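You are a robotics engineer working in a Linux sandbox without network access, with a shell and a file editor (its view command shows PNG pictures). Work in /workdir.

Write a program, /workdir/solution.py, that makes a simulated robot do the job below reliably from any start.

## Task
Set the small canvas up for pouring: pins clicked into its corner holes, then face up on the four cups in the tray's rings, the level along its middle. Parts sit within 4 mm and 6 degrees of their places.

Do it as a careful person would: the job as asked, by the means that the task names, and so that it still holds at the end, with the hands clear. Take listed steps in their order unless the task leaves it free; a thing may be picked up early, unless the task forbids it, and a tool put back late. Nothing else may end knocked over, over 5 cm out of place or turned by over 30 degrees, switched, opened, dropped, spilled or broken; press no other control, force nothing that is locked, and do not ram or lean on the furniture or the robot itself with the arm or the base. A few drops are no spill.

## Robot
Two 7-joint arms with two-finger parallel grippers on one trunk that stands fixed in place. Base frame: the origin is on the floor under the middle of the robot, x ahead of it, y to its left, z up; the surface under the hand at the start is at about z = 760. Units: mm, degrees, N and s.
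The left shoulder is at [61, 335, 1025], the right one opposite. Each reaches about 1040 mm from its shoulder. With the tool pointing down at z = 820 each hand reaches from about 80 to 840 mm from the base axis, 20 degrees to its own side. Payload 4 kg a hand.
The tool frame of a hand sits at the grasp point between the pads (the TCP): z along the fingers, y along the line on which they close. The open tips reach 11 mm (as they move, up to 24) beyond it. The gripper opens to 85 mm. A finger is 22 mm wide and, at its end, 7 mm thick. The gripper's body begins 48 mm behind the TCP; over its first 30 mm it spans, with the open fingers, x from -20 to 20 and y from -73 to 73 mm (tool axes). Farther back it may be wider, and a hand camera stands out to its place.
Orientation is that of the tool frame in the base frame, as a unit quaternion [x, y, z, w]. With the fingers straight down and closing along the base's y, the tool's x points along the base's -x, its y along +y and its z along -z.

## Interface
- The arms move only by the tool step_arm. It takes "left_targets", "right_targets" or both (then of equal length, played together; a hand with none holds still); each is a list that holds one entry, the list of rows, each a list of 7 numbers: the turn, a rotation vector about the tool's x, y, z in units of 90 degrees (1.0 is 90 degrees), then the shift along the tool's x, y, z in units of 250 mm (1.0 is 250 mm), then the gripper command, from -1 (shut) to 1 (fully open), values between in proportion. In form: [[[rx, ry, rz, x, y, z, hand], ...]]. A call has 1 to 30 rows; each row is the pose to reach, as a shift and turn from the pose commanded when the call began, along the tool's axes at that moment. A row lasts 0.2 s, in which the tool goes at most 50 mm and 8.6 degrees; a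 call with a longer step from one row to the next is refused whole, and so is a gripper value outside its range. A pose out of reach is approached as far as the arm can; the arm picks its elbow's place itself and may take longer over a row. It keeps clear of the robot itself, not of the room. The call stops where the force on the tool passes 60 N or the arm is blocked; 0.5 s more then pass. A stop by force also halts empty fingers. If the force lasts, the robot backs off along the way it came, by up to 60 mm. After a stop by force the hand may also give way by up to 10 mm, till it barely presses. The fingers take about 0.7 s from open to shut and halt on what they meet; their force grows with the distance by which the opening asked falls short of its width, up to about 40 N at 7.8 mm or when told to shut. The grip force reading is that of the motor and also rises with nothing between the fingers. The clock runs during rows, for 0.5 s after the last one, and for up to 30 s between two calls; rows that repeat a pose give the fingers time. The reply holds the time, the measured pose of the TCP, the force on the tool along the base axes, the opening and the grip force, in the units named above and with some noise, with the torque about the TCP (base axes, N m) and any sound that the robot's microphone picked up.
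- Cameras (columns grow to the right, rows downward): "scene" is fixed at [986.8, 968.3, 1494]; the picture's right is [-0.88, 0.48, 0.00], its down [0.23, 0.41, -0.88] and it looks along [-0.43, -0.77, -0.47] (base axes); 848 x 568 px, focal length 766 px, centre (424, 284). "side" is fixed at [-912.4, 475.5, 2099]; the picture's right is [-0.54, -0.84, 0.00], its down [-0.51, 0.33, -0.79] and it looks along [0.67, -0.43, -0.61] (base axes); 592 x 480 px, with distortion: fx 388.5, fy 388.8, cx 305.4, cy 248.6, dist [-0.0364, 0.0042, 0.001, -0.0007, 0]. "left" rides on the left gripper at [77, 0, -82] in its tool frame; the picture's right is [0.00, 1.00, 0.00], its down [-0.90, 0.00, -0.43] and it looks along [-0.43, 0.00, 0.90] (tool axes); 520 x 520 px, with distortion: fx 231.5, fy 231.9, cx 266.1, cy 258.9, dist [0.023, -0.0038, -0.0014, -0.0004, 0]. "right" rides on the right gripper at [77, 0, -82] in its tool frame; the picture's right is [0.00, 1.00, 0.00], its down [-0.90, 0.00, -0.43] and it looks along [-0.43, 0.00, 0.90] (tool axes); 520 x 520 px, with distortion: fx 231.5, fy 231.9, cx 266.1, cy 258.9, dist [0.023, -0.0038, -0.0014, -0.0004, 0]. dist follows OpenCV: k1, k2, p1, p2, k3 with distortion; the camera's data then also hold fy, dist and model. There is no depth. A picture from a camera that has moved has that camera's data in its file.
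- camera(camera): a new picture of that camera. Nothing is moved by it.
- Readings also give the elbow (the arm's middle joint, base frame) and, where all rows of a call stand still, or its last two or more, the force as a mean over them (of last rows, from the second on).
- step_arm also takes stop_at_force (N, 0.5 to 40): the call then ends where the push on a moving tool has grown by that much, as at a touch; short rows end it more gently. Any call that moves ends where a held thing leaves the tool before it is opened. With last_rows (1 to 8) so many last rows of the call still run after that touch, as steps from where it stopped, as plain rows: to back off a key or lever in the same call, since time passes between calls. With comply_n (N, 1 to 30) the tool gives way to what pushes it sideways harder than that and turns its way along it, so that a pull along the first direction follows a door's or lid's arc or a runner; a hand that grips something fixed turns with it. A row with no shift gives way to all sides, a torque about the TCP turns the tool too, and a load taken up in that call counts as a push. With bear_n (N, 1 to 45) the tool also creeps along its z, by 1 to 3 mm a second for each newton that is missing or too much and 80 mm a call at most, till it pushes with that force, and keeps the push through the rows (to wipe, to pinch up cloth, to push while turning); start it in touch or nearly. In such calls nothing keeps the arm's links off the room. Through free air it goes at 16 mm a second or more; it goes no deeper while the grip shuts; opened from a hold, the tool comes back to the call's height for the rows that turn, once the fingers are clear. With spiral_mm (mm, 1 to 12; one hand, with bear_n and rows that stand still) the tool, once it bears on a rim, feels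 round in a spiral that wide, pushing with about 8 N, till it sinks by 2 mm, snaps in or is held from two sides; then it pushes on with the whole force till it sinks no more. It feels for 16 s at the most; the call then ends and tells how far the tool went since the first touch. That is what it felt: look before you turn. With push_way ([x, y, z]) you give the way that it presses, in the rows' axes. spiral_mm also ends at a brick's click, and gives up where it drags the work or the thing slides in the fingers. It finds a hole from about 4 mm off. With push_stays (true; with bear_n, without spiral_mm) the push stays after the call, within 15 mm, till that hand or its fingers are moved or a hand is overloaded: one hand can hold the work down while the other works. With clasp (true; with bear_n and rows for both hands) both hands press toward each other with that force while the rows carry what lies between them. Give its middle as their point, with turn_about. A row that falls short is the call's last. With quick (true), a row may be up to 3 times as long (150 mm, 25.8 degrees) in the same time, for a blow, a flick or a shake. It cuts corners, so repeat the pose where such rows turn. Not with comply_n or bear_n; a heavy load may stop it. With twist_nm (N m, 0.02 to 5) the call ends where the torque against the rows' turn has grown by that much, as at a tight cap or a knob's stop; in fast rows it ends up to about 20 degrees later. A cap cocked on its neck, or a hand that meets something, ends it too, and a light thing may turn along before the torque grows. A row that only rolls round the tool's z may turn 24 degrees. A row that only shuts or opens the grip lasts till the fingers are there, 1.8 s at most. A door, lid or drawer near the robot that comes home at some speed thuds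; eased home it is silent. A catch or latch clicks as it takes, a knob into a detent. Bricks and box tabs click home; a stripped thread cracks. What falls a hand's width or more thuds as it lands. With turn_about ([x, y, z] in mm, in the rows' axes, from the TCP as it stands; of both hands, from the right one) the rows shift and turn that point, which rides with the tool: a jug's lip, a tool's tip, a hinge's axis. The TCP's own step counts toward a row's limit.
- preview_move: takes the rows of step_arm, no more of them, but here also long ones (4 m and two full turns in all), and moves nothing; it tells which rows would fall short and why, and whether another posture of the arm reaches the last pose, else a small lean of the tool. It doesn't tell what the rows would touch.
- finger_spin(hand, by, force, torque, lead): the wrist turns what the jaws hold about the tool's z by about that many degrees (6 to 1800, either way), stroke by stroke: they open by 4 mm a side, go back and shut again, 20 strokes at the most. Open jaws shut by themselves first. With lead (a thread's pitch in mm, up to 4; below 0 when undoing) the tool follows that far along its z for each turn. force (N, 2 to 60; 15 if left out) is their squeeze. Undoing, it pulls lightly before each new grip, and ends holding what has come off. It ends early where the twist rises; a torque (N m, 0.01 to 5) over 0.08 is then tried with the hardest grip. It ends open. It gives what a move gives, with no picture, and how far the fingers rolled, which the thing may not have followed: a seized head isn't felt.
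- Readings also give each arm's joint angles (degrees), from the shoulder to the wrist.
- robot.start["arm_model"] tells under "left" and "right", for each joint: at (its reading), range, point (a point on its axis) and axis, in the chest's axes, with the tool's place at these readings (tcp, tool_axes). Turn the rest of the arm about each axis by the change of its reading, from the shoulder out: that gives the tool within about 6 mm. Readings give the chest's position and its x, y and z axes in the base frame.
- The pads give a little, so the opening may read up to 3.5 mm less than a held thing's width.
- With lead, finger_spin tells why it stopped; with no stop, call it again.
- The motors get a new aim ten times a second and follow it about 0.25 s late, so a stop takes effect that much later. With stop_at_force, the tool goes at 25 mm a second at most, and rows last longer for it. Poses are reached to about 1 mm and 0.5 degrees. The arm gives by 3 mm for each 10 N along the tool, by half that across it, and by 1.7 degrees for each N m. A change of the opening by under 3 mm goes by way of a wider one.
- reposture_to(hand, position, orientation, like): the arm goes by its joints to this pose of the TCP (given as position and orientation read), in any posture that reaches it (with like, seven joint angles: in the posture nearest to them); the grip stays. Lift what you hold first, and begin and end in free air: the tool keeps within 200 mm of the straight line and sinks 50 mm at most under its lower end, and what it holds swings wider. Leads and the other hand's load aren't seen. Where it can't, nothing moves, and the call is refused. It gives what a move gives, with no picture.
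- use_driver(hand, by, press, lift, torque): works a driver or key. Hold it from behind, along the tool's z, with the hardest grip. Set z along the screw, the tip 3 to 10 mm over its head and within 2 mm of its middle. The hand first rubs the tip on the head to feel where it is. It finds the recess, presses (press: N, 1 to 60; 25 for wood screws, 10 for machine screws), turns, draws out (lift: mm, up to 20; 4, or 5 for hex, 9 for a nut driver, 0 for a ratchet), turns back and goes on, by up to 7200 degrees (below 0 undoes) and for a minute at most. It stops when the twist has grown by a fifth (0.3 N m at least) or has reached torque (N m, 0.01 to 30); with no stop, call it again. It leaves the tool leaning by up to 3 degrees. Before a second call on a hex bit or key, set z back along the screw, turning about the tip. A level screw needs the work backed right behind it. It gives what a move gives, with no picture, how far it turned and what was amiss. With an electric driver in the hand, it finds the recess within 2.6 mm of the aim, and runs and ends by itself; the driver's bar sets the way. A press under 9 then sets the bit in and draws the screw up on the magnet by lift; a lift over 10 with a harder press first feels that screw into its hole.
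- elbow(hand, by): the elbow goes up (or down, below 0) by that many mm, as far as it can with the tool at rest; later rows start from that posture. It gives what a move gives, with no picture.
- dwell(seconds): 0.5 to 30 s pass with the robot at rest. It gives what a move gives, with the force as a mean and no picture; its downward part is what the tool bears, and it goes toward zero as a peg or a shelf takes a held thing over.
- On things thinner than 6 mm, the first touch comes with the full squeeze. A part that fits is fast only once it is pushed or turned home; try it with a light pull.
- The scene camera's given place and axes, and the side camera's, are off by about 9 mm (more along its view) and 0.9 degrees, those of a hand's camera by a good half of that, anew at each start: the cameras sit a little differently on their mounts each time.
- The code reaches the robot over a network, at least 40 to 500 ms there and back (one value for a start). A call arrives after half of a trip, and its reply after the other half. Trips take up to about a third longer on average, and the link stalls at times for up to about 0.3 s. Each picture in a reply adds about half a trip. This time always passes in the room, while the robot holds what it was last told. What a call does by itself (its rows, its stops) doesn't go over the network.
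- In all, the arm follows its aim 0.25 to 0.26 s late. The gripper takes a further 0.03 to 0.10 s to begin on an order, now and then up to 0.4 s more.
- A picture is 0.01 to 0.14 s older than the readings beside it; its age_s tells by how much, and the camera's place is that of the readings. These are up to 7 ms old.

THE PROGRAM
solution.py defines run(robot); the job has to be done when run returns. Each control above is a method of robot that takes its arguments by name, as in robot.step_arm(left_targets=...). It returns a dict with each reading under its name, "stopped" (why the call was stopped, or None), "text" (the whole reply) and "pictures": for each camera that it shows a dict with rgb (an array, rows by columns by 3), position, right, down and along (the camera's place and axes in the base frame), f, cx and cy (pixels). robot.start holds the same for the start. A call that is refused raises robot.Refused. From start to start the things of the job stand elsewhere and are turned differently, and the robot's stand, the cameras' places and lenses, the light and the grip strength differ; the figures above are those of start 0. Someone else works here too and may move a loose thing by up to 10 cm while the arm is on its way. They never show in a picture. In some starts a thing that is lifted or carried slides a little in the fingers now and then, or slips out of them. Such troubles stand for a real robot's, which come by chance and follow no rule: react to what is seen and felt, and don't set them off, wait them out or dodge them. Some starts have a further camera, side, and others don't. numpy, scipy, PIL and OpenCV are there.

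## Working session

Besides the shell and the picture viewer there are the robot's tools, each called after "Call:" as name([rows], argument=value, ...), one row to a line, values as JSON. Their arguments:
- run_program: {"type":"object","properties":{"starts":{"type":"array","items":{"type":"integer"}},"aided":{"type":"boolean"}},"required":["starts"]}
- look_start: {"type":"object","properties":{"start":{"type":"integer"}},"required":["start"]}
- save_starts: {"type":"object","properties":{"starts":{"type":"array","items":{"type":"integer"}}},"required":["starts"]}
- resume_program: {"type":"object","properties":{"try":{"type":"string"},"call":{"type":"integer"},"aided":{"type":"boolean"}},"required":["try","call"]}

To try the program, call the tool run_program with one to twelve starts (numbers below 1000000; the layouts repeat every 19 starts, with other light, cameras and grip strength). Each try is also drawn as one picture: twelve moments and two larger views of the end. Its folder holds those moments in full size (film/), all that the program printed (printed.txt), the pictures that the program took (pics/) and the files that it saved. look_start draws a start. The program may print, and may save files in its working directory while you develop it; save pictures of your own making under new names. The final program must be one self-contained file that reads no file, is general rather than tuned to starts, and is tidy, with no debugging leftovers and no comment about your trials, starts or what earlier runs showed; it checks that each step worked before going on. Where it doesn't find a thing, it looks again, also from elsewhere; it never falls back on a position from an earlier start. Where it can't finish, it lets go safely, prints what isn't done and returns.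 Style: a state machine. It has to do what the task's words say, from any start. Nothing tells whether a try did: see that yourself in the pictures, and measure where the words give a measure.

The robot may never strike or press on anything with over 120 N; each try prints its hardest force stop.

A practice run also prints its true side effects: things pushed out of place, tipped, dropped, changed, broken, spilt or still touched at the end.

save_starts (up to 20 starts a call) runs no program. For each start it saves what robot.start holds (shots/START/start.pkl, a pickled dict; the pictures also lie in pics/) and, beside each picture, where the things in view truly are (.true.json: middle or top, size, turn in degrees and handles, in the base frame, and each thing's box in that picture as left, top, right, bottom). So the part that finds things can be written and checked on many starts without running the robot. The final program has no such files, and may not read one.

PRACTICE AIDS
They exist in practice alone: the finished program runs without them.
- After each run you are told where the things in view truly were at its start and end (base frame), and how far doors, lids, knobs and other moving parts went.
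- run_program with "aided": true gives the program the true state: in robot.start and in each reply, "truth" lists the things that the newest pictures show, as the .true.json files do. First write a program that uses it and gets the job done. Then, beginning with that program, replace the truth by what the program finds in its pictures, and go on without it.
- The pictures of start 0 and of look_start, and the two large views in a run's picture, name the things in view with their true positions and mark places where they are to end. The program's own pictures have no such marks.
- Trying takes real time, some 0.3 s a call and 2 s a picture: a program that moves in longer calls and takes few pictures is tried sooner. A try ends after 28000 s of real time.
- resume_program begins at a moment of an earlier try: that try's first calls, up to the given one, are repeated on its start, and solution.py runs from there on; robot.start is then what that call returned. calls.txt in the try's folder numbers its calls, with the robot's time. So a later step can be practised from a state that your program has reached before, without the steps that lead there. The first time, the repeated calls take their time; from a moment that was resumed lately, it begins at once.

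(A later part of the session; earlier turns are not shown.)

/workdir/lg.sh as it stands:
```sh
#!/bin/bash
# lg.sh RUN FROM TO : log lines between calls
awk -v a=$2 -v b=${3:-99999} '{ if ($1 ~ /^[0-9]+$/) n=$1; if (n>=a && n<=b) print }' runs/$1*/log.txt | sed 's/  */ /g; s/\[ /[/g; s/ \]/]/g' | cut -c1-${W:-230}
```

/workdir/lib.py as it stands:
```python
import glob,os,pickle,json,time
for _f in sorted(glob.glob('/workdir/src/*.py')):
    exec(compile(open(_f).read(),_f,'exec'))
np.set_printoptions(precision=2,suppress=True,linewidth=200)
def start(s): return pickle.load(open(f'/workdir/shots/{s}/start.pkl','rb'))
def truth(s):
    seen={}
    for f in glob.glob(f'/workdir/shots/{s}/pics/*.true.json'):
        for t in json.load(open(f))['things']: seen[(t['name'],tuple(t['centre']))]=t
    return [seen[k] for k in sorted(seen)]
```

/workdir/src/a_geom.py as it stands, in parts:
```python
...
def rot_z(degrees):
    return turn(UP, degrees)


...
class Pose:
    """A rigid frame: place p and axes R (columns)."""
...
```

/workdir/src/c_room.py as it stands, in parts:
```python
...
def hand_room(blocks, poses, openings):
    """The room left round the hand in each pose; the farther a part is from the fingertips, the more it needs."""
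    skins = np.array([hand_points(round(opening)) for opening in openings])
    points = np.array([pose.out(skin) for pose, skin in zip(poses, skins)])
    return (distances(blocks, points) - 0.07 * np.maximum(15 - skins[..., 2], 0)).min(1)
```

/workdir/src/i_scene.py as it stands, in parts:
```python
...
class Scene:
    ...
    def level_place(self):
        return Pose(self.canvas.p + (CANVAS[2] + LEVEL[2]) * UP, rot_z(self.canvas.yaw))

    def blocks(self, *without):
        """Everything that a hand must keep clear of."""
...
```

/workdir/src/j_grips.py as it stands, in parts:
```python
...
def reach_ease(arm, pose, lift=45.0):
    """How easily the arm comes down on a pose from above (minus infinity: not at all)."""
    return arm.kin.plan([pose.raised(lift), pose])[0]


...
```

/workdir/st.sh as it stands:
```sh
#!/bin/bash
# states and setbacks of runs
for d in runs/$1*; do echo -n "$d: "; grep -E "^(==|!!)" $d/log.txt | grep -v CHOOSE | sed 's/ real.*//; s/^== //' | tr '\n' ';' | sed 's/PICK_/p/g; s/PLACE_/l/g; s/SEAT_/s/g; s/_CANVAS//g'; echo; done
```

Call:
run_program(starts=[3003,3027,4000,4012,4024,1001], aided=true)

```text
start 3003: the program ran to its end; ended at 814 s after 443 calls; force stops 0; side effects: none; picture: runs/026_start3003/film.png
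truly, at the start (base frame, mm): drip tray middle [620.0, -100.0, 776.0], turned -90.0 degrees; riser cup middle [567.0, -297.0, 793.0], turned 16.0 degrees; riser cup middle [460.0, -202.0, 793.0], turned 4.0 degrees; riser cup middle [711.0, -291.0, 793.0], turned 96.0 degrees; riser cup middle [740.0, -469.0, 792.0], turned 103.0 degrees; small canvas middle [645.0, 173.0, 777.0], turned -90.0 degrees; pocket level middle [599.0, -424.0, 783.0], turned 34.0 degrees; giant push pin middle [429.0, -59.0, 777.0], turned 161.0 degrees; giant push pin middle [404.0, -59.0, 769.0], turned -167.0 degrees; giant push pin middle [410.0, 157.0, 771.0], turned -75.0 degrees; giant push pin middle [434.0, 249.0, 777.0], turned -112.0 degrees; cork block middle [485.0, 160.0, 776.0], turned -90.0 degrees; blue work board middle [585.0, -100.0, 764.0], turned -90.0 degrees; teal paint bottle middle [874.0, -8.0, 870.0], turned -91.0 degrees; gold paint bottle middle [873.0, -53.0, 870.0], turned -91.0 degrees; cream paint bottle middle [874.0, -97.0, 870.0], turned -91.0 degrees
truly, at the end (base frame, mm): drip tray middle [620.0, -100.0, 776.0], turned -90.0 degrees; riser cup middle [559.0, -15.0, 797.0], turned 15.0 degrees; riser cup middle [680.0, -14.0, 797.0], turned 4.0 degrees; riser cup middle [679.0, -186.0, 797.0], turned 96.0 degrees; riser cup middle [560.0, -186.0, 797.0], turned 58.0 degrees; small canvas middle [620.0, -100.0, 855.0], turned -90.0 degrees; pocket level middle [621.0, -97.0, 879.0], turned 90.0 degrees; giant push pin middle [560.0, -14.0, 839.0], turned 7.0 degrees; giant push pin middle [680.0, -14.0, 839.0], turned -138.0 degrees; giant push pin middle [680.0, -185.0, 839.0], turned 19.0 degrees; giant push pin middle [560.0, -185.0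, 839.0], turned -86.0 degrees; pour stand leaflet middle [578.0, 542.0, 893.0], turned -59.0 degrees; cork block middle [485.0, 160.0, 776.0], turned -90.0 degrees
truly, parts that move: dryer switch slides from 0 (shut) to 16 (open) mm: -0 at the start, -0 to -0 on the way, -0 at the end; dark blue paint bottle nozzle turns from 0 (shut) to 180 (open) degrees: 0 at the start, 0 to 0 on the way, 0 at the end
299 PASS_CANVAS: the canvas has slipped out of the left hand
383 LAY_LEVEL: the level has slipped out of the right hand
420 LAY_LEVEL: the level has slipped out of the right hand
421 RECOVER: the left arm stopped in row 1 (right hand): the held thing left the tool; the commanded pose is now the measured one
443 The canvas is set up for pouring.
calls 443 setbacks 4 real 826

start 3027: the program ran to its end; ended at 1183 s after 563 calls; force stops 0; side effects: none; picture: runs/026_start3027/film.png
truly, at the start (base frame, mm): drip tray middle [605.0, -3.0, 776.0], turned -90.0 degrees; riser cup middle [444.0, -1.0, 793.0], turned 98.0 degrees; riser cup middle [488.0, -323.0, 793.0], turned -28.0 degrees; riser cup middle [663.0, -216.0, 793.0], turned 113.0 degrees; riser cup middle [680.0, -420.0, 785.0], turned -58.0 degrees; small canvas middle [682.0, 238.0, 777.0], turned -5.0 degrees; pocket level middle [420.0, -147.0, 783.0], turned -84.0 degrees; giant push pin middle [399.0, 175.0, 771.0], turned 73.0 degrees; giant push pin middle [457.0, 379.0, 774.0], turned -176.0 degrees; giant push pin middle [419.0, 85.0, 777.0], turned -45.0 degrees; giant push pin middle [510.0, 207.0, 777.0], turned -170.0 degrees; cork block middle [472.0, 258.0, 776.0], turned -90.0 degrees; blue work board middle [570.0, -2.0, 764.0], turned -90.0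 degrees; teal paint bottle middle [874.0, 92.0, 870.0], turned -91.0 degrees; gold paint bottle middle [873.0, 47.0, 870.0], turned -91.0 degrees
truly, at the end (base frame, mm): drip tray middle [606.0, -3.0, 776.0], turned -90.0 degrees; riser cup middle [665.0, 83.0, 797.0], turned 52.0 degrees; riser cup middle [545.0, 83.0, 797.0], turned -27.0 degrees; riser cup middle [664.0, -87.0, 797.0], turned 115.0 degrees; riser cup middle [544.0, -87.0, 797.0], turned -58.0 degrees; small canvas middle [606.0, -2.0, 855.0], turned -90.0 degrees; pocket level middle [610.0, -9.0, 879.0], turned -90.0 degrees; giant push pin middle [546.0, -88.0, 839.0], turned -115.0 degrees; cork block middle [472.0, 258.0, 776.0], turned -90.0 degrees; pour stand leaflet middle [579.0, 672.0, 893.0], turned -57.0 degrees
truly, parts that move: teal paint bottle nozzle turns from 0 (shut) to 180 (open) degrees: 0 at the start, 0 to 0 on the way, 0 at the end
238 PICK_CUP: the cup has moved
380 PASS_CANVAS: the canvas has slipped out of the left hand
470 LAY_LEVEL: the level has slipped out of the right hand
498 PICK_PIN: no loose pin is in sight
521 SURVEY: the canvas isn't in sight
541 SURVEY: the canvas isn't in sight
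561 SURVEY: the canvas isn't in sight
563 Not done: pins in the canvas, cups in the rings, canvas on the cups, level on the canvas
calls 563 setbacks 7 real 1137

start 4000: the program ran to its end; ended at 859 s after 465 calls; force stops 0; side effects: none; picture: runs/026_start4000/film.png
truly, at the start (base frame, mm): drip tray middle [610.0, -82.0, 776.0], turned -89.0 degrees; riser cup middle [443.0, -174.0, 793.0], turned 45.0 degrees; riser cup middle [589.0, -486.0, 790.0], turned -79.0 degrees; riser cup middle [704.0, -290.0, 793.0], turned -180.0 degrees; riser cup middle [684.0, -392.0, 793.0], turned 121.0 degrees; small canvas middle [674.0, 241.0, 777.0], turned -3.0 degrees; pocket level middle [467.0, -412.0, 783.0], turned 97.0 degrees; giant push pin middle [523.0, 105.0, 777.0], turned -88.0 degrees; giant push pin middle [516.0, 188.0, 777.0], turned 25.0 degrees; giant push pin middle [426.0, -35.0, 777.0], turned 67.0 degrees; giant push pin middle [420.0, -104.0, 777.0], turned -7.0 degrees; cork block middle [473.0, 176.0, 776.0], turned -89.0 degrees; blue work board middle [575.0, -83.0, 764.0], turned -89.0 degrees; paint cup middle [760.0, -675.0, 816.0], turned -70.0 degrees
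truly, at the end (base frame, mm): drip tray middle [610.0, -82.0, 776.0], turned -89.0 degrees; riser cup middle [669.0, 2.0, 797.0], turned 48.0 degrees; riser cup middle [551.0, -169.0, 797.0], turned -78.0 degrees; riser cup middle [671.0, -167.0, 797.0], turned -180.0 degrees; riser cup middle [548.0, 3.0, 797.0], turned 121.0 degrees; small canvas middle [610.0, -83.0, 855.0], turned -89.0 degrees; pocket level middle [610.0, -82.0, 879.0], turned 91.0 degrees; giant push pin middle [551.0, -170.0, 839.0], turned -38.0 degrees; giant push pin middle [671.0, -168.0, 839.0], turned 144.0 degrees; giant push pin middle [549.0, 1.0, 839.0], turned 107.0 degrees; giant push pin middle [669.0, 3.0, 839.0], turned 114.0 degrees; pour stand leaflet middle [579.0, 578.0, 893.0], turned -63.0 degrees; cork block middle [473.0, 176.0, 776.0], turned -89.0 degrees
truly, parts that move: dryer switch slides from 0 (shut) to 16 (open) mm: -0 at the start, -0 to -0 on the way, -0 at the end
331 PASS_CANVAS: the canvas has slipped out of the right hand
465 The canvas is set up for pouring.
calls 465 setbacks 1 real 882

start 4012: the program ran to its end; ended at 980 s after 515 calls; force stops 0; side effects: pocket level on the floor; picture: runs/026_start4012/film.png
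truly, at the start (base frame, mm): drip tray middle [620.0, 50.0, 776.0], turned -90.0 degrees; riser cup middle [527.0, -166.0, 793.0], turned -142.0 degrees; riser cup middle [544.0, -350.0, 790.0], turned -96.0 degrees; riser cup middle [696.0, -156.0, 793.0], turned -133.0 degrees; riser cup middle [729.0, -341.0, 791.0], turned -52.0 degrees; small canvas middle [670.0, 326.0, 777.0], turned 93.0 degrees; pocket level middle [386.0, -33.0, 769.0], turned -103.0 degrees; giant push pin middle [450.0, 277.0, 777.0], turned -1.0 degrees; giant push pin middle [419.0, 472.0, 769.0], turned 49.0 degrees; giant push pin middle [535.0, 332.0, 777.0], turned -126.0 degrees; giant push pin middle [461.0, -33.0, 777.0], turned -30.0 degrees; cork block middle [485.0, 310.0, 776.0], turned -90.0 degrees; blue work board middle [585.0, 50.0, 764.0], turned -90.0 degrees; teal paint bottle middle [874.0, 142.0, 870.0], turned -91.0 degrees; gold paint bottle middle [873.0, 97.0, 870.0], turned -91.0 degrees; cream paint bottle middle [874.0, 53.0, 870.0], turned -91.0 degrees
truly, at the end (base frame, mm): drip tray middle [620.0, 50.0, 776.0], turned -90.0 degrees; riser cup middle [678.0, -36.0, 797.0], turned -143.0 degrees; riser cup middle [559.0, -34.0, 797.0], turned -96.0 degrees; riser cup middle [681.0, 136.0, 797.0], turned -132.0 degrees; riser cup middle [560.0, 134.0, 797.0], turned -55.0 degrees; small canvas middle [620.0, 50.0, 855.0], turned 90.0 degrees; pocket level middle [338.0, -190.0, 9.0], turned 22.0 degrees; giant push pin middle [560.0, 136.0, 839.0], turned -143.0 degrees; cork block middle [485.0, 310.0, 776.0], turned -90.0 degrees; pour stand leaflet middle [575.0, 720.0, 893.0], turned -60.0 degrees
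60 PICK_PIN: the pin has moved
350 LAY_CANVAS: the canvas has slipped out of the right hand
447 STAND_LEVEL: the level can't be stood up
451 SURVEY: the level has slipped out of the right hand
473 PICK_LEVEL: the level isn't in sight
493 PICK_LEVEL: the level isn't in sight
513 PICK_LEVEL: the level isn't in sight
515 Not done: level on the canvas
calls 515 setbacks 7 real 1011

start 4024: the program ran to its end; ended at 964 s after 481 calls; force stops 0; side effects: none; picture: runs/026_start4024/film.png
truly, at the start (base frame, mm): drip tray middle [670.0, -50.0, 776.0], turned -90.0 degrees; riser cup middle [606.0, -304.0, 793.0], turned 49.0 degrees; riser cup middle [449.0, -249.0, 790.0], turned 27.0 degrees; riser cup middle [776.0, -251.0, 793.0], turned -153.0 degrees; riser cup middle [714.0, -362.0, 793.0], turned 65.0 degrees; small canvas middle [719.0, 223.0, 777.0], turned -165.0 degrees; pocket level middle [535.0, -310.0, 783.0], turned -86.0 degrees; giant push pin middle [479.0, 176.0, 777.0], turned 139.0 degrees; giant push pin middle [457.0, -71.0, 769.0], turned -166.0 degrees; giant push pin middle [492.0, 18.0, 777.0], turned -65.0 degrees; giant push pin middle [522.0, -133.0, 777.0], turned 177.0 degrees; cork block middle [535.0, 210.0, 776.0], turned -90.0 degrees; blue work board middle [635.0, -50.0, 764.0], turned -90.0 degrees; paint cup middle [810.0, -625.0, 816.0], turned -70.0 degrees
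truly, at the end (base frame, mm): drip tray middle [670.0, -50.0, 776.0], turned -90.0 degrees; riser cup middle [730.0, -136.0, 797.0], turned 48.0 degrees; riser cup middle [611.0, 35.0, 797.0], turned -3.0 degrees; riser cup middle [729.0, 37.0, 797.0], turned -137.0 degrees; riser cup middle [611.0, -134.0, 797.0], turned 65.0 degrees; small canvas middle [669.0, -50.0, 855.0], turned -90.0 degrees; pocket level middle [669.0, -51.0, 879.0], turned -90.0 degrees; giant push pin middle [609.0, 35.0, 839.0], turned 52.0 degrees; giant push pin middle [729.0, 36.0, 839.0], turned -39.0 degrees; cork block middle [535.0, 210.0, 776.0], turned -90.0 degrees; pour stand leaflet middle [631.0, 632.0, 893.0], turned -60.0 degrees
truly, parts that move: teal paint bottle nozzle turns from 0 (shut) to 180 (open) degrees: 0 at the start, 0 to 0 on the way, 0 at the end; dark blue paint bottle nozzle turns from 0 (shut) to 180 (open) degrees: 0 at the start, 0 to 0 on the way, 0 at the end
314 LAY_CANVAS: the canvas has slipped out of the right hand
408 LAY_LEVEL: the level has slipped out of the right hand
481 The canvas is set up for pouring.
calls 481 setbacks 2 real 961

start 1001: the program ran to its end; ended at 729 s after 332 calls; force stops 0; side effects: none; picture: runs/026_start1001/film.png
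truly, at the start (base frame, mm): drip tray middle [670.0, -100.0, 776.0], turned -90.0 degrees; riser cup middle [474.0, -343.0, 793.0], turned -99.0 degrees; riser cup middle [624.0, -502.0, 790.0], turned 137.0 degrees; riser cup middle [795.0, -297.0, 793.0], turned 17.0 degrees; riser cup middle [728.0, -474.0, 793.0], turned 91.0 degrees; small canvas middle [720.0, 193.0, 777.0], turned -123.0 degrees; pocket level middle [478.0, -221.0, 783.0], turned 84.0 degrees; giant push pin middle [442.0, -24.0, 769.0], turned -21.0 degrees; giant push pin middle [567.0, 235.0, 777.0], turned 162.0 degrees; giant push pin middle [499.0, -51.0, 777.0], turned 117.0 degrees; giant push pin middle [466.0, 95.0, 773.0], turned -67.0 degrees; cork block middle [535.0, 160.0, 776.0], turned -90.0 degrees; blue work board middle [635.0, -100.0, 764.0], turned -90.0 degrees
truly, at the end (base frame, mm): drip tray middle [670.0, -100.0, 776.0], turned -90.0 degrees; riser cup middle [729.0, -15.0, 797.0], turned -143.0 degrees; riser cup middle [609.0, -187.0, 797.0], turned 136.0 degrees; riser cup middle [731.0, -186.0, 797.0], turned -108.0 degrees; riser cup middle [610.0, -16.0, 797.0], turned -16.0 degrees; small canvas middle [720.0, 193.0, 777.0], turned -123.0 degrees; pocket level middle [478.0, -221.0, 783.0], turned 84.0 degrees; giant push pin middle [442.0, -24.0, 769.0], turned -21.0 degrees; giant push pin middle [567.0, 235.0, 777.0], turned 162.0 degrees; giant push pin middle [499.0, -51.0, 777.0], turned 117.0 degrees; giant push pin middle [466.0, 95.0, 773.0], turned -67.0 degrees; blue work board middle [635.0, -100.0, 764.0], turned -90.0 degrees; dark blue paint bottle middle [926.0, -191.0, 870.0], turned -92.0 degrees; green paint bottle middle [923.0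, -141.0, 870.0], turned -91.0 degrees; cream paint bottle middle [924.0, -97.0, 870.0], turned -91.0 degrees; gold paint bottle middle [923.0, -53.0, 870.0], turned -91.0 degrees
truly, parts that move: dark blue paint bottle nozzle turns from 0 (shut) to 180 (open) degrees: 0 at the start, 0 to 0 on the way, 0 at the end
64 PLACE_CUP: injected
149 PLACE_CUP: injected
233 PLACE_CUP: injected
calls 332 setbacks 3 real 713
```

```bash
cd /workdir && ./st.sh 026; W=200 ./lg.sh 026_start3027 455 563 | grep -v -E "^[0-9]+ (step|camera)" | cut -c1-200
```

```text
runs/026_start1001: 0 SURVEY;50 pCUP;60 lCUP;!! lCUP: injected;64 RECOVER;67 SURVEY;86 pCUP;96 lCUP;109 pCUP;122 STAND_CUP;128 pCUP;141 lCUP;!! lCUP: injected;149 RECOVER;152 SURVEY;172 pCUP;183 STAND_CUP;188 pCUP;199 lCUP;210 pCUP;224 lCUP;!! lCUP: injected;233 RECOVER;236 SURVEY;256 pCUP;275 STAND_CUP;281 pCUP;294 lCUP;307 pCUP;319 lCUP;END 332;
runs/026_start3003: 0 SURVEY;49 pPIN;64 sPIN;78 pPIN;91 sPIN;107 pPIN;122 sPIN;136 pPIN;152 TURN_PIN;158 pPIN;172 sPIN;188 pCUP;202 lCUP;214 pCUP;224 lCUP;235 pCUP;245 lCUP;257 pCUP;268 lCUP;280 LIFT;297 PASS;!! PASS: the canvas has slipped out of the left hand;299 RECOVER;302 SURVEY;321 LIFT;338 PASS;351 LAY;362 CHECK;369 pLEVEL;381 LAY_LEVEL;!! LAY_LEVEL: the level has slipped out of the right hand;383 RECOVER;386 SURVEY;405 pLEVEL;419 LAY_LEVEL;!! LAY_LEVEL: the level has slipped out of the right hand;420 RECOVER;!! RECOVER: the left arm stopped in row 1 (right hand): the held thing left the tool; the commanded pose is now the measured one;421 RECOVER;424 SURVEY;443 FINISH;!! The canvas is set up for pouring.;END 443;
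runs/026_start3027: 0 SURVEY;49 pPIN;67 sPIN;86 pPIN;101 TURN_PIN;107 pPIN;121 sPIN;145 pPIN;161 sPIN;175 pPIN;191 TURN_PIN;197 pPIN;212 sPIN;229 pCUP;!! pCUP: the cup has moved;238 RECOVER;241 SURVEY;260 pCUP;274 lCUP;285 pCUP;297 lCUP;308 pCUP;319 lCUP;334 pCUP;347 lCUP;359 LIFT;377 PASS;!! PASS: the canvas has slipped out of the left hand;380 RECOVER;383 SURVEY;402 LIFT;417 PASS;429 LAY;446 CHECK;455 pLEVEL;467 LAY_LEVEL;!! LAY_LEVEL: the level has slipped out of the right hand;470 RECOVER;473 SURVEY;498 pPIN;!! pPIN: no loose pin is in sight;498 RECOVER;501 SURVEY;!! SURVEY: the canvas isn't in sight;521 RECOVER;523 SURVEY;!! SURVEY: the canvas isn't in sight;541 RECOVER;543 SURVEY;!! SURVEY: the canvas isn't in sight;561 GIVE_UP;!! Not done: pins in the canvas, cups in the rings, canvas on the cups, level on the canvas;END 563;
runs/026_start4000: 0 SURVEY;50 pPIN;63 sPIN;78 PRESS_PIN;86 pPIN;99 sPIN;117 PRESS_PIN;126 pPIN;140 TURN_PIN;146 pPIN;159 sPIN;172 pPIN;187 sPIN;202 pCUP;217 lCUP;228 pCUP;239 lCUP;251 pCUP;263 lCUP;275 pCUP;286 lCUP;300 LIFT;318 PASS;!! PASS: the canvas has slipped out of the right hand;331 RECOVER;334 SURVEY;354 LIFT;370 PASS;384 LAY;396 CHECK;403 pLEVEL;416 LAY_LEVEL;429 CHECK;436 pLEVEL;449 LAY_LEVEL;456 CHECK;463 FINISH;!! The canvas is set up for pouring.;END 465;
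runs/026_start4012: 0 SURVEY;49 pPIN;!! pPIN: the pin has moved;60 RECOVER;63 SURVEY;83 pPIN;97 sPIN;111 pPIN;126 sPIN;140 pPIN;155 sPIN;170 pPIN;183 TURN_PIN;189 pPIN;202 sPIN;216 pCUP;231 lCUP;241 pCUP;252 lCUP;265 pCUP;280 lCUP;292 pCUP;304 lCUP;316 LIFT;334 PASS;348 LAY;!! LAY: the canvas has slipped out of the right hand;350 RECOVER;354 SURVEY;374 REGRIP;389 SURVEY;404 LAY;424 CHECK;432 pLEVEL;447 STAND_LEVEL;!! STAND_LEVEL: the level can't be stood up;447 RECOVER;449 SURVEY;!! SURVEY: the level has slipped out of the right hand;451 RECOVER;454 SURVEY;473 pLEVEL;!! pLEVEL: the level isn't in sight;473 RECOVER;475 SURVEY;493 pLEVEL;!! pLEVEL: the level isn't in sight;493 RECOVER;495 SURVEY;513 pLEVEL;!! pLEVEL: the level isn't in sight;513 GIVE_UP;!! Not done: level on the canvas;END 515;
runs/026_start4024: 0 SURVEY;49 pPIN;62 sPIN;78 pPIN;96 sPIN;110 pPIN;122 sPIN;135 pPIN;151 TURN_PIN;157 pPIN;170 sPIN;183 pCUP;197 lCUP;211 pCUP;222 lCUP;233 pCUP;245 lCUP;256 pCUP;269 lCUP;281 LIFT;298 PASS;312 LAY;!! LAY: the canvas has slipped out of the right hand;314 RECOVER;318 SURVEY;338 REGRIP;353 SURVEY;367 LAY;385 CHECK;394 pLEVEL;406 LAY_LEVEL;!! LAY_LEVEL: the level has slipped out of the right hand;408 RECOVER;411 SURVEY;431 pLEVEL;442 STAND_LEVEL;451 pLEVEL;465 LAY_LEVEL;472 CHECK;479 FINISH;!! The canvas is set up for pouring.;END 481;
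 > refit canvas_face_shape from <605.7 -2.2 855.0 y89.4 e0.0 z180.0> [<606.1 -2.4 854.6 y89.4 e-0.1 z179.7> 0.94]
== 455 CHOOSE real 861
== 455 PICK_LEVEL real 861
 > find_level [<419.7 -148.7 782.7 y96.4 e-0.3 z0.3> 1.67]
 > find_level [None 0.00]
 > fit level_shape from <419.7 -148.7 782.7 y96.4 e-0.3 z0.3> [<419.5 -148.4 782.7 y96.4 e-0.3 z0.3> 0.43]
== 467 LAY_LEVEL real 877
INJECT drop ('level', None, 310) [571.61 -30. 914.93]
!! LAY_LEVEL: the level has slipped out of the right hand
== 470 RECOVER real 887
== 473 SURVEY real 892
 > find_canvas <316.4 595.8 753.3 y91.5 e-3.7 z4.5>
 > find_cork from <316.4 595.8 753.3 y91.5 e-3.7 z4.5> <472.1 258.8 776.0 y89.5 e0.0 z0.0>
 > find_level [<875.6 -54.9 774.9 y89.9 e-0.3 z0.3> 0.31]
 > find_tray <605.0 -2.5 776.0 y90.0 e0.0 z0.0>
 > fit tray_shape from <605.0 -2.5 776.0 y90.0 e0.0 z0.0> [<605.1 -2.9 776.0 y89.7 e0.0 z0.0> 0.40]
 > find_cups []
 > find_cups []
 > fit from <378.9 512.5 780.1 y-180.0 e-90.0 z90.0> [<378.9 512.5 780.1 y-180.0 e-90.0 z90.0> 0.00]
 > fit from <259.0 509.8 785.4 y-180.0 e-90.0 z90.0> [<259.0 509.8 785.4 y-180.0 e-90.0 z90.0> 0.00]
 > fit from <374.5 683.1 769.1 y-180.0 e-90.0 z90.0> [<374.5 683.1 769.1 y-180.0 e-90.0 z90.0> 0.00]
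 > fit from <254.6 680.4 774.5 y-180.0 e-90.0 z90.0> [<254.6 680.4 774.5 y-180.0 e-90.0 z90.0> 0.00]
 > find_pins []
== 498 CHOOSE real 1002
== 498 PICK_PIN real 1002
!! PICK_PIN: no loose pin is in sight
== 498 RECOVER real 1002
== 501 SURVEY real 1013
 > find_canvas None
!! SURVEY: the canvas isn't in sight
== 521 RECOVER real 1052
== 523 SURVEY real 1059
 > find_canvas None
!! SURVEY: the canvas isn't in sight
== 541 RECOVER real 1094
== 543 SURVEY real 1100
 > find_canvas None
!! SURVEY: the canvas isn't in sight
== 561 GIVE_UP real 1132
!! Not done: pins in the canvas, cups in the rings, canvas on the cups, level on the canvas
== END 563
```

```bash
cd /workdir && W=220 ./lg.sh 026_start4012 425 455; W=220 ./lg.sh 026_start3003 405 443 | grep -v -E "^[0-9]+ (camera)"
```

```text
425 step r 17 t811 [486. -265.5 1004.3] yaw-71 z52 F [-0.3 -1.1 0.4] w 36.3 0.0 [-22 36 -3 86 -39 91 -43] 
426 step r 16 t815 [398.9 -414.2 1060.4] yaw0 z0 F [-0.3 0.3 0.3] w 36.3 0.0 [-22 6 -9 97 1 76 13] 
427 step l 6 t817 [635.3 135.1 1018.] yaw-100 z12 F [0.2 0.3 0.3] w 64.5 0.1 [4 45 -22 49 4 87 80] 
428 camera left #114 CHECK
429 step l 9 t820 [597.5 31.6 1037.9] yaw-140 z25 F [0.1 0. 0.2] w 64.5 0.0 [34 41 -16 56 36 84 90] 
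430 camera left #115 CHECK
431 step l 15 t823 [592. 60.3 1037.7] yaw160 z25 F [0. 0.2 -0.4] w 64.5 0.0 [4 28 -39 83 30 53 150] 
432 camera left #116 CHECK
 > refit canvas_face_shape from <620.0 50.5 854.9 y89.9 e0.1 z179.9> [<620.0 50.1 854.7 y89.9 e0.1 z179.6> 0.95]
== 432 CHOOSE real 865
== 432 PICK_LEVEL real 865
433 step l 15 t827 [485.6 247.7 1048.5] yaw-93 z11 F [-0.4 -0.2 0.4] w 64.5 0.0 [3 13 -17 93 13 67 70] 
434 step l 14 t830 [397.6 409.3 1058.4] yaw0 z0 F [-0.6 -0.3 0.4] w 64.5 0.1 [-10 6 3 98 0 76 14] 
435 step r 11 t834 [356.5 -77.8 901.3] yaw60 z0 F [0. 0.6 -0.4] w 36.3 0.0 [18 24 -30 109 16 50 4] 
436 camera right #117 PICK_LEVEL
437 step r 11 t836 [384.7 -26. 912.] yaw80 z25 F [-0.1 0.2 0.2] w 36.3 0.0 [37 45 -27 76 27 89 12] 
438 camera right #118 PICK_LEVEL
 > find_level [<386.0 -34.0 769.1 y76.8 e0.0 z90.0> 0.93]
 > find_level [None 0.00]
439 step r 18 t842 [379.1 -59.5 869.3] yaw-13 z13 F [0.4 -0.9 -0.3] w 54.3 0.2 [38 35 -7 95 9 63 -63] 
440 step r 18 t846 [373.9 -90.7 831.8] yaw-103 z0 F [-0.3 -0.2 -0.2] w 54.3 0.0 [48 30 15 114 -12 38 -128] 
441 camera right #119 PICK_LEVEL
 > fit level_shape from <386.0 -34.0 769.1 y76.8 e0.0 z90.0> [<386.1 -33.2 770.0 y76.8 e-0.0 z90.0> 0.59]
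442 step r 5 t848 [371.9 -90.6 800.2] yaw-103 z0 F [-0.4 0.2 0.1] w 54.3 0.0 [47 33 14 116 -14 32 -127] 
443 step r 2 t849 [373.5 -90.2 801.3] yaw-103 z1 F [0. 0.5 0.2] w 54.3 0.1 [48 33 14 116 -14 33 -127] 
444 step r 2 t850 [372.1 -91. 800.2] yaw-103 z0 F [0.6 -0.2 -0.4] w 54.3 0.0 [47 33 14 116 -14 32 -127] 
445 step r 3 t851 [372.4 -91.1 786.7] yaw-103 z0 F [-0.2 -0.7 -0.5] w 54.3 0.0 [46 35 13 116 -15 30 -126] 
446 step r 3 t853 [372.7 -90.3 786.7] yaw-103 z0 F [0.1 -0. 0.] w 29.9 32.0 [46 35 12 116 -14 30 -126] 
447 step r 2 t854 [372.6 -89.2 811.] yaw-103 z0 F [-0.6 -0.4 -0.9] w 29.9 31.8 [47 32 14 115 -13 34 -128] 
== 447 STAND_LEVEL real 886
!! STAND_LEVEL: the level can't be stood up
== 447 RECOVER real 886
448 step l 3 t855 [397.2 408.8 1058.5] yaw0 z0 F [-0. 0.1 0.1] w 78.4 0.1 [-10 6 3 98 0 76 14] 
449 step r 3 t856 [372.3 -89.1 862.9] yaw-103 z0 F [-0.8 0. -1.2] w 29.9 31.9 [49 26 16 112 -10 43 -130] 
== 449 SURVEY real 888
INJECT drop ('level', None, 310) [451.15 -249.55 961.45]
450 step r 21 t862 [456.4 -262.4 967.5] yaw-47 z1 F [-0. -0.3 0.1] w 0.1 25.4 [16 18 9 101 -4 62 -52] {'heard': 'thud, thud'}
451 step r 3 t863 [456.4 -262.3 967.5] yaw-47 z1 F [-0.1 -0. 0.1] w 0.1 25.5 [16 18 9 101 -4 62 -52] 
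!! SURVEY: the level has slipped out of the right hand
== 451 RECOVER real 892
452 step l 3 t864 [397.2 408.9 1058.5] yaw0 z0 F [0.2 0. 0.] w 85.2 0.2 [-10 6 3 98 0 76 14] 
453 step r 3 t866 [456.4 -262.4 967.6] yaw-47 z1 F [-0.1 -0.1 -0.2] w 43.6 0.1 [16 18 9 101 -4 62 -52] 
454 step r 3 t867 [456.8 -262.7 1016.2] yaw-47 z1 F [-0.9 0.1 -0.4] w 43.6 0.1 [16 15 9 95 -3 71 -52] 
== 454 SURVEY real 894
455 step r 12 t870 [398.5 -409.4 1060.8] yaw0 z0 F [-0.1 -0.3 0.1] w 43.6 0.1 [-3 6 11 98 -1 76 15] 
405 step r 7 t741 [401. -409.7 1060.6] yaw0 z0 F [0.3 -0.2 -0.6] w 31.8 0.0 [6 6 22 98 -2 77 16] 
 > find_canvas <619.5 -99.5 854.7 y89.9 e0.0 z179.6>
 > find_cork from <619.5 -99.5 854.7 y89.9 e0.0 z179.6> <484.1 160.1 776.0 y90.0 e0.0 z0.0>
 > find_level [<603.6 -386.7 784.4 y40.4 e-0.1 z0.2> 1.76]
 > find_level [None 0.00]
== 405 CHOOSE real 751
== 405 PICK_LEVEL real 751
406 step r 7 t758 [548.7 -386.6 917.5] yaw-0 z0 F [0.6 -0.2 -0.7] w 31.8 0.1 [6 32 20 89 -12 61 17] 
408 step r 17 t762 [604.9 -381.4 928.7] yaw80 z25 F [0. 0.3 0.] w 31.8 0.0 [12 43 8 71 19 74 68] 
 > find_level [<602.7 -387.5 783.3 y40.2 e0.1 z0.1> 1.68]
 > find_level [None 0.00]
410 step r 11 t767 [602.4 -386.9 839.9] yaw40 z1 F [-0.1 0.1 -0.4] w 42.0 0.0 [-2 43 8 83 -6 54 51] 
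 > fit level_shape from <602.7 -387.5 783.3 y40.2 e0.1 z0.1> [<602.9 -387.6 783.3 y40.2 e0.1 z0.1> 0.63]
412 step r 5 t769 [603.5 -388. 809.3] yaw40 z0 F [0.9 0.3 -0.4] w 42.0 0.0 [-2 46 7 83 -6 51 51] 
413 step r 2 t770 [601.8 -387.4 808.9] yaw40 z0 F [0.2 0.2 -0.6] w 42.0 0.0 [-2 46 7 84 -6 51 51] 
414 step r 2 t771 [603.3 -388. 809.6] yaw40 z0 F [0. -0.5 -0.1] w 42.0 0.0 [-2 46 7 83 -7 51 52] 
415 step r 3 t772 [601.4 -387.4 795.6] yaw40 z0 F [0.1 -0.1 0.3] w 42.0 0.1 [-2 47 7 85 -7 49 52] 
416 step r 2 t773 [603.3 -386.6 795.9] yaw40 z0 F [0.1 0.1 0.2] w 42.0 0.0 [-2 47 7 84 -7 49 51] 
417 step r 2 t774 [602.5 -387.8 794.5] yaw40 z0 F [0.9 -0.5 -0.2] w 42.0 0.1 [-3 47 7 84 -7 50 52] 
418 step r 3 t776 [602.4 -387.8 794.5] yaw40 z0 F [-0. -0.3 0.] w 17.9 38.5 [-3 47 7 84 -7 50 52] 
419 step r 2 t777 [603. -386.1 820.9] yaw40 z0 F [0.4 0.2 -0.5] w 17.9 38.7 [-2 45 7 83 -6 53 51] 
== 419 LAY_LEVEL real 775
420 step r 21 t782 [618.5 -100.5 917.7] yaw90 z0 F [-0.3 0.4 2.2] w 0.0 28.6 [20 46 -5 61 4 73 66] 
!! LAY_LEVEL: the level has slipped out of the right hand
== 420 RECOVER real 780
421 step l 3 t782 [399.5 408.1 1060.8] yaw-0 z0 F [-0.4 0.2 0.2] w 78.8 0.0 [29 6 48 99 -5 77 20] 1 : the held thing left the tool 
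!! RECOVER: the left arm stopped in row 1 (right hand): the held thing left the tool; the commanded pose is now the measured one
== 421 RECOVER real 782
422 step l 3 t784 [399.5 408.1 1060.8] yaw-0 z0 F [-0.1 -0.1 0.] w 85.2 0.1 [29 6 48 99 -5 77 20] 
423 step r 3 t786 [618.4 -100.4 917.7] yaw90 z0 F [-0. 0.4 -0.] w 31.8 0.1 [20 46 -5 61 4 73 66] 
424 step r 3 t787 [618.3 -100.6 968.] yaw90 z0 F [0.6 -0.1 -0.1] w 31.8 0.1 [20 44 -5 55 4 81 66] 
== 424 SURVEY real 787
425 step r 19 t791 [399.3 -411.1 1059.6] yaw0 z0 F [-1.1 0.1 0.1] w 31.8 0.1 [2 6 17 98 -2 76 16] 
426 step l 6 t793 [446. 375.6 1059.9] yaw0 z5 F [0.2 -0. 0.2] w 85.2 0.0 [31 9 46 97 -8 72 16] 
428 step l 6 t795 [593.9 374.6 1059.3] yaw0 z8 F [0.6 -0.4 -0.] w 85.2 0.0 [19 28 42 73 -22 78 21] 
430 step l 13 t798 [597.1 125.4 1061.4] yaw-0 z8 F [0.1 -0.2 0.4] w 85.2 0.1 [42 35 40 62 -20 82 -8] 
432 step l 10 t801 [443.2 124. 1058.8] yaw0 z5 F [-0.2 0.3 -0.3] w 85.2 0.0 [61 16 42 89 -10 74 -18] 
434 step l 8 t803 [398.6 413.2 1061.6] yaw0 z0 F [0.5 -0.7 0.3] w 85.2 0.2 [34 7 55 99 -6 77 22] 
435 step r 4 t805 [445.5 -384.9 1059.8] yaw0 z5 F [0.2 0.4 0.] w 31.8 0.0 [4 8 15 96 -3 72 12] 
437 step r 6 t807 [594.1 -385.8 1059.6] yaw-0 z8 F [0.9 0.2 0.2] w 31.8 0.1 [3 26 17 71 -9 76 13] 
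439 step r 10 t809 [597.7 -133.3 1058.] yaw0 z8 F [-0.1 0.9 0.4] w 31.8 0.2 [28 31 13 63 -4 79 -17] 
441 step r 6 t812 [446.1 -135. 1060.9] yaw-0 z5 F [-1. -0.2 0.1] w 31.8 0.0 [37 14 11 88 0 74 -26] 
443 step r 8 t814 [400.1 -410.7 1060.5] yaw0 z0 F [0.2 -0.1 -0.1] w 31.8 0.1 [9 6 25 98 -2 76 17] 
 > find_canvas <620.3 -99.4 855.0 y89.9 e-0.0 z180.0>
 > find_cork from <620.3 -99.4 855.0 y89.9 e-0.0 z180.0> <484.6 160.2 776.0 y90.0 e0.0 z0.0>
 > find_level [<607.4 -57.5 787.1 y89.7 e0.4 z0.4> 0.44]
 > find_level [<620.8 -96.3 879.0 y90.2 e0.4 z0.4> 1.46]
== 443 CHOOSE real 826
== 443 FINISH real 826
!! The canvas is set up for pouring.
== END 443
```

```bash
cd /workdir && cat uv.py rv.py t13.py pm.py | head -80; cat > t46.py <<'EOF'
from dev import *
def load(run,n):
    j=pickle.loads(pickle.load(open(f'runs/{run}/states.pkl','rb'))[n][1]); return j
if __name__=='__main__':
    import lib
    j=load('026_start4012',447); sc=j.scene; arm=j.right; hold=arm.hold; print(hold.p,hold.R)
    for x, y, yaw in product((-1, 1), (-1, 1), (0, 90, 180, 270)):
        held_end = rot_z(yaw)[:, 0] * np.sign(hold.inv().p[0])
        place = np.array([x, y, 0]) * (CANVAS - 30) * np.abs(np.cross(UP, held_end)) + held_end * (CANVAS - 39)
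        t=sc.level_place() @ Pose(place, rot_z(yaw)) @ hold.inv()
        print(x,y,yaw,t.p.round(),t.R[:,2].round(1),t.R[:,0].round(1),hand_room(sc.blocks(),[t,t],[46,39]).round(1),[reach_ease(a,t) for a in j.arms])
EOF
timeout 100 python t46.py
```

```text
"""views of a run without the harness"""
from lib import *
from PIL import Image
def uviews(run):
    run=glob.glob(f'/workdir/runs/{run}*')[0]; M={'left':np.zeros(6),'right':np.zeros(6)}; V={}
    for f in sorted(glob.glob(run+'/pics/*.png')):
        n,h=os.path.basename(f)[:-4].split('_')[:2]
        if h in M and int(n)>0:
            d=json.load(open(f[:-4]+'.json')); R=np.array([d['right'],d['down'],d['along']]).T@CAMERA_AXES.T
            v=View(dict(d,rgb=np.array(Image.open(f).convert('RGB'))),np.array(d['position'])-R@[77,0,-82],M[h],85); v.hand=h; V[int(n)]=v
    L=list(V.values()); tray=find_tray(L[:8])
    for vs in (L[8:13],L[13:18]): tray,s=fit(tray_shape,tray,vs,[10,10,0.2,0,0,4],(14,8,4,2,2),vs[0].mount)
    return V,tray
def span(V,a,b): return [v for n,v in V.items() if a<=n<=b]
"""helpers to review a harness run"""
from t18 import *
import lib
def load(run):
    run=glob.glob(f'/workdir/runs/{run}*')[0]; st=pickle.load(open(run+'/states.pkl','rb'))
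    jobs={n:pickle.loads(b) for n,(t,b) in st.items()}; last=jobs[max(jobs)]
    V,M=views_of(run,{'left':last.left.mount,'right':last.right.mount}); return V,jobs
def at(V,n): return next(v for v in V if v.meta['call']==n)
from dev import *
def crop(v,P,half,size):
    c=np.round(v.project(np.array(P,float))).astype(int); im=cv2.copyMakeBorder(v.rgb,200,200,200,200,cv2.BORDER_CONSTANT)
    return cv2.resize(im[c[1]+200-half:c[1]+200+half,c[0]+200-half:c[0]+200+half],(size,size),interpolation=cv2.INTER_CUBIC)
def sheet(ims,n,name='v/a.png'):
    ims=list(ims)
    while len(ims)%n: ims.append(ims[0]*0)
    cv2.imwrite(name,np.vstack([np.hstack(ims[i:i+n]) for i in range(0,len(ims),n)])[...,::-1])
if __name__=='__main__':
    ims=[]
    for s,tag,name,half in((3,'level0','pocket level',105),(18,'level0','pocket level',105),(18,'canvas0','small canvas',135)):
        V,M=views_of(RUNS[s]); ims+=[crop(v,things(s,name)[0]['centre'],half,400) for v in V if v.tag==tag]
    P=[]
    for s,k in((9,2),(9,0),(6,0),(17,0)):
        V,M=views_of(RUNS[s]); P+=[crop(v,things(s,'giant push pin')[k]['centre'],40,200) for v in V if v.tag==f'pin{k}']
    ims+=[np.vstack([np.hstack(P[i:i+2]),np.hstack(P[i+2:i+4])]) for i in(0,4)]
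    sheet(ims,4)
def overlay(v,shape,P,half,size,reach=3,centre=None):
    ctr=P.p if centre is None else centre
    im=crop(v,ctr,half,size); c=np.round(v.project(ctr)); k=size/2/half
    pts,n,px,w=trace(v,shape,P,reach); m=v.project(P.out(pts))
    f=lambda p:tuple(int(x) for x in np.round(((p-c+half+.5)*k-.5)*16))
    for a,b,ww in zip(m,px,w):
        cv2.circle(im,f(b),20,(255,0,255) if ww>.5 else (0,0,0),-1,shift=4); cv2.circle(im,f(a),14,(0,255,0),-1,shift=4)
    return im
"""pm.py RUN FROM TO [cols] [scale]: montage of a run's own pictures by file number"""
import sys,glob,os
from PIL import Image,ImageDraw
run=glob.glob(f'/workdir/runs/{sys.argv[1]}*')[0]
sel=sys.argv[2]
fs=sorted(f for f in glob.glob(run+'/pics/*.png') if f.endswith(('left.png','right.png')))
num=lambda f:int(os.path.basename(f).split('_')[0])
if '-' in sel: a,b=map(int,sel.split('-')); fs=[f for f in fs if a<=num(f)<=b]
else: fs=[f for f in fs if num(f) in set(map(int,sel.split(',')))]
cols=int(sys.argv[3]) if len(sys.argv)>3 else 4; sc=float(sys.argv[4]) if len(sys.argv)>4 else 0.6
w=int(520*sc); h=int(400*sc); im=Image.new('RGB',(cols*w,-(-len(fs)//cols)*h))
for i,f in enumerate(fs):
    p=Image.open(f).convert('RGB').crop((0,0,520,400)).resize((w,h),Image.LANCZOS); ImageDraw.Draw(p).text((2,2),os.path.basename(f)[:-4],fill=(255,0,255)); im.paste(p,(i%cols*w,i//cols*h))
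im.save('/workdir/v/a.png'); print(len(fs),im.size)
[-57.82   0.    17.74] [[-1. -0. -0.]
 [-0.  0.  1.]
 [-0.  1. -0.]]
-1 -1 0 [684. -70. 879.] [-1.  0. -0.] [-0. -1. -0.] [-94.1 -94.1] [-inf, -inf]
-1 -1 90 [715.  -4. 879.] [-0. -1. -0.] [ 1. -0. -0.] [-13.1 -13.1] [np.float64(28.63282077563514), -inf]
-1 -1 180 [648. 170. 879.] [ 1. -0. -0.] [ 0.  1. -0.] [-9.5 -9.5] [np.float64(16.381004470623395), np.float64(30.0)]
-1 -1 270 [525. -39. 879.] [ 0.  1. -0.] [-1.  0. -0.] [2.9 2.9] [-inf, np.float64(27.0)]
-1 1 0 [592. -70. 879.] [-1.  0. -0.] [-0. -1. -0.] [-94.1 -94.1] [-inf, -inf]
-1 1 90 [715.  -4. 879.] [-0. -1. -0.] [ 1. -0. -0.] [-13.1 -13.1] [np.float64(28.63282077563514), -inf]
-1 1 180 [556. 171. 879.] [ 1. -0. -0.] [ 0.  1. -0.] [2.9 3. ] [-inf, np.float64(30.0)]
-1 1 270 [525. -39. 879.] [ 0.  1. -0.] [-1.  0. -0.] [2.9 2.9] [-inf, np.float64(27.0)]
1 -1 0 [684. -70. 879.] [-1.  0. -0.] [-0. -1. -0.] [-94.1 -94.1] [-inf, -inf]
1 -1 90 [715. 139. 879.] [-0. -1. -0.] [ 1. -0. -0.] [-13.2 -13.2] [np.float64(19.232050471304092), -inf]
1 -1 180 [648. 170. 879.] [ 1. -0. -0.] [ 0.  1. -0.] [-9.5 -9.5] [np.float64(16.381004470623395), np.float64(30.0)]
1 -1 270 [525. 104. 879.] [ 0.  1. -0.] [-1.  0. -0.] [-12.7 -12.7] [-inf, np.float64(30.0)]
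1 1 0 [592. -70. 879.] [-1.  0. -0.] [-0. -1. -0.] [-94.1 -94.1] [-inf, -inf]
1 1 90 [715. 139. 879.] [-0. -1. -0.] [ 1. -0. -0.] [-13.2 -13.2] [np.float64(19.232050471304092), -inf]
1 1 180 [556. 171. 879.] [ 1. -0. -0.] [ 0.  1. -0.] [2.9 3. ] [-inf, np.float64(30.0)]
1 1 270 [525. 104. 879.] [ 0.  1. -0.] [-1.  0. -0.] [-12.7 -12.7] [-inf, np.float64(30.0)]
```

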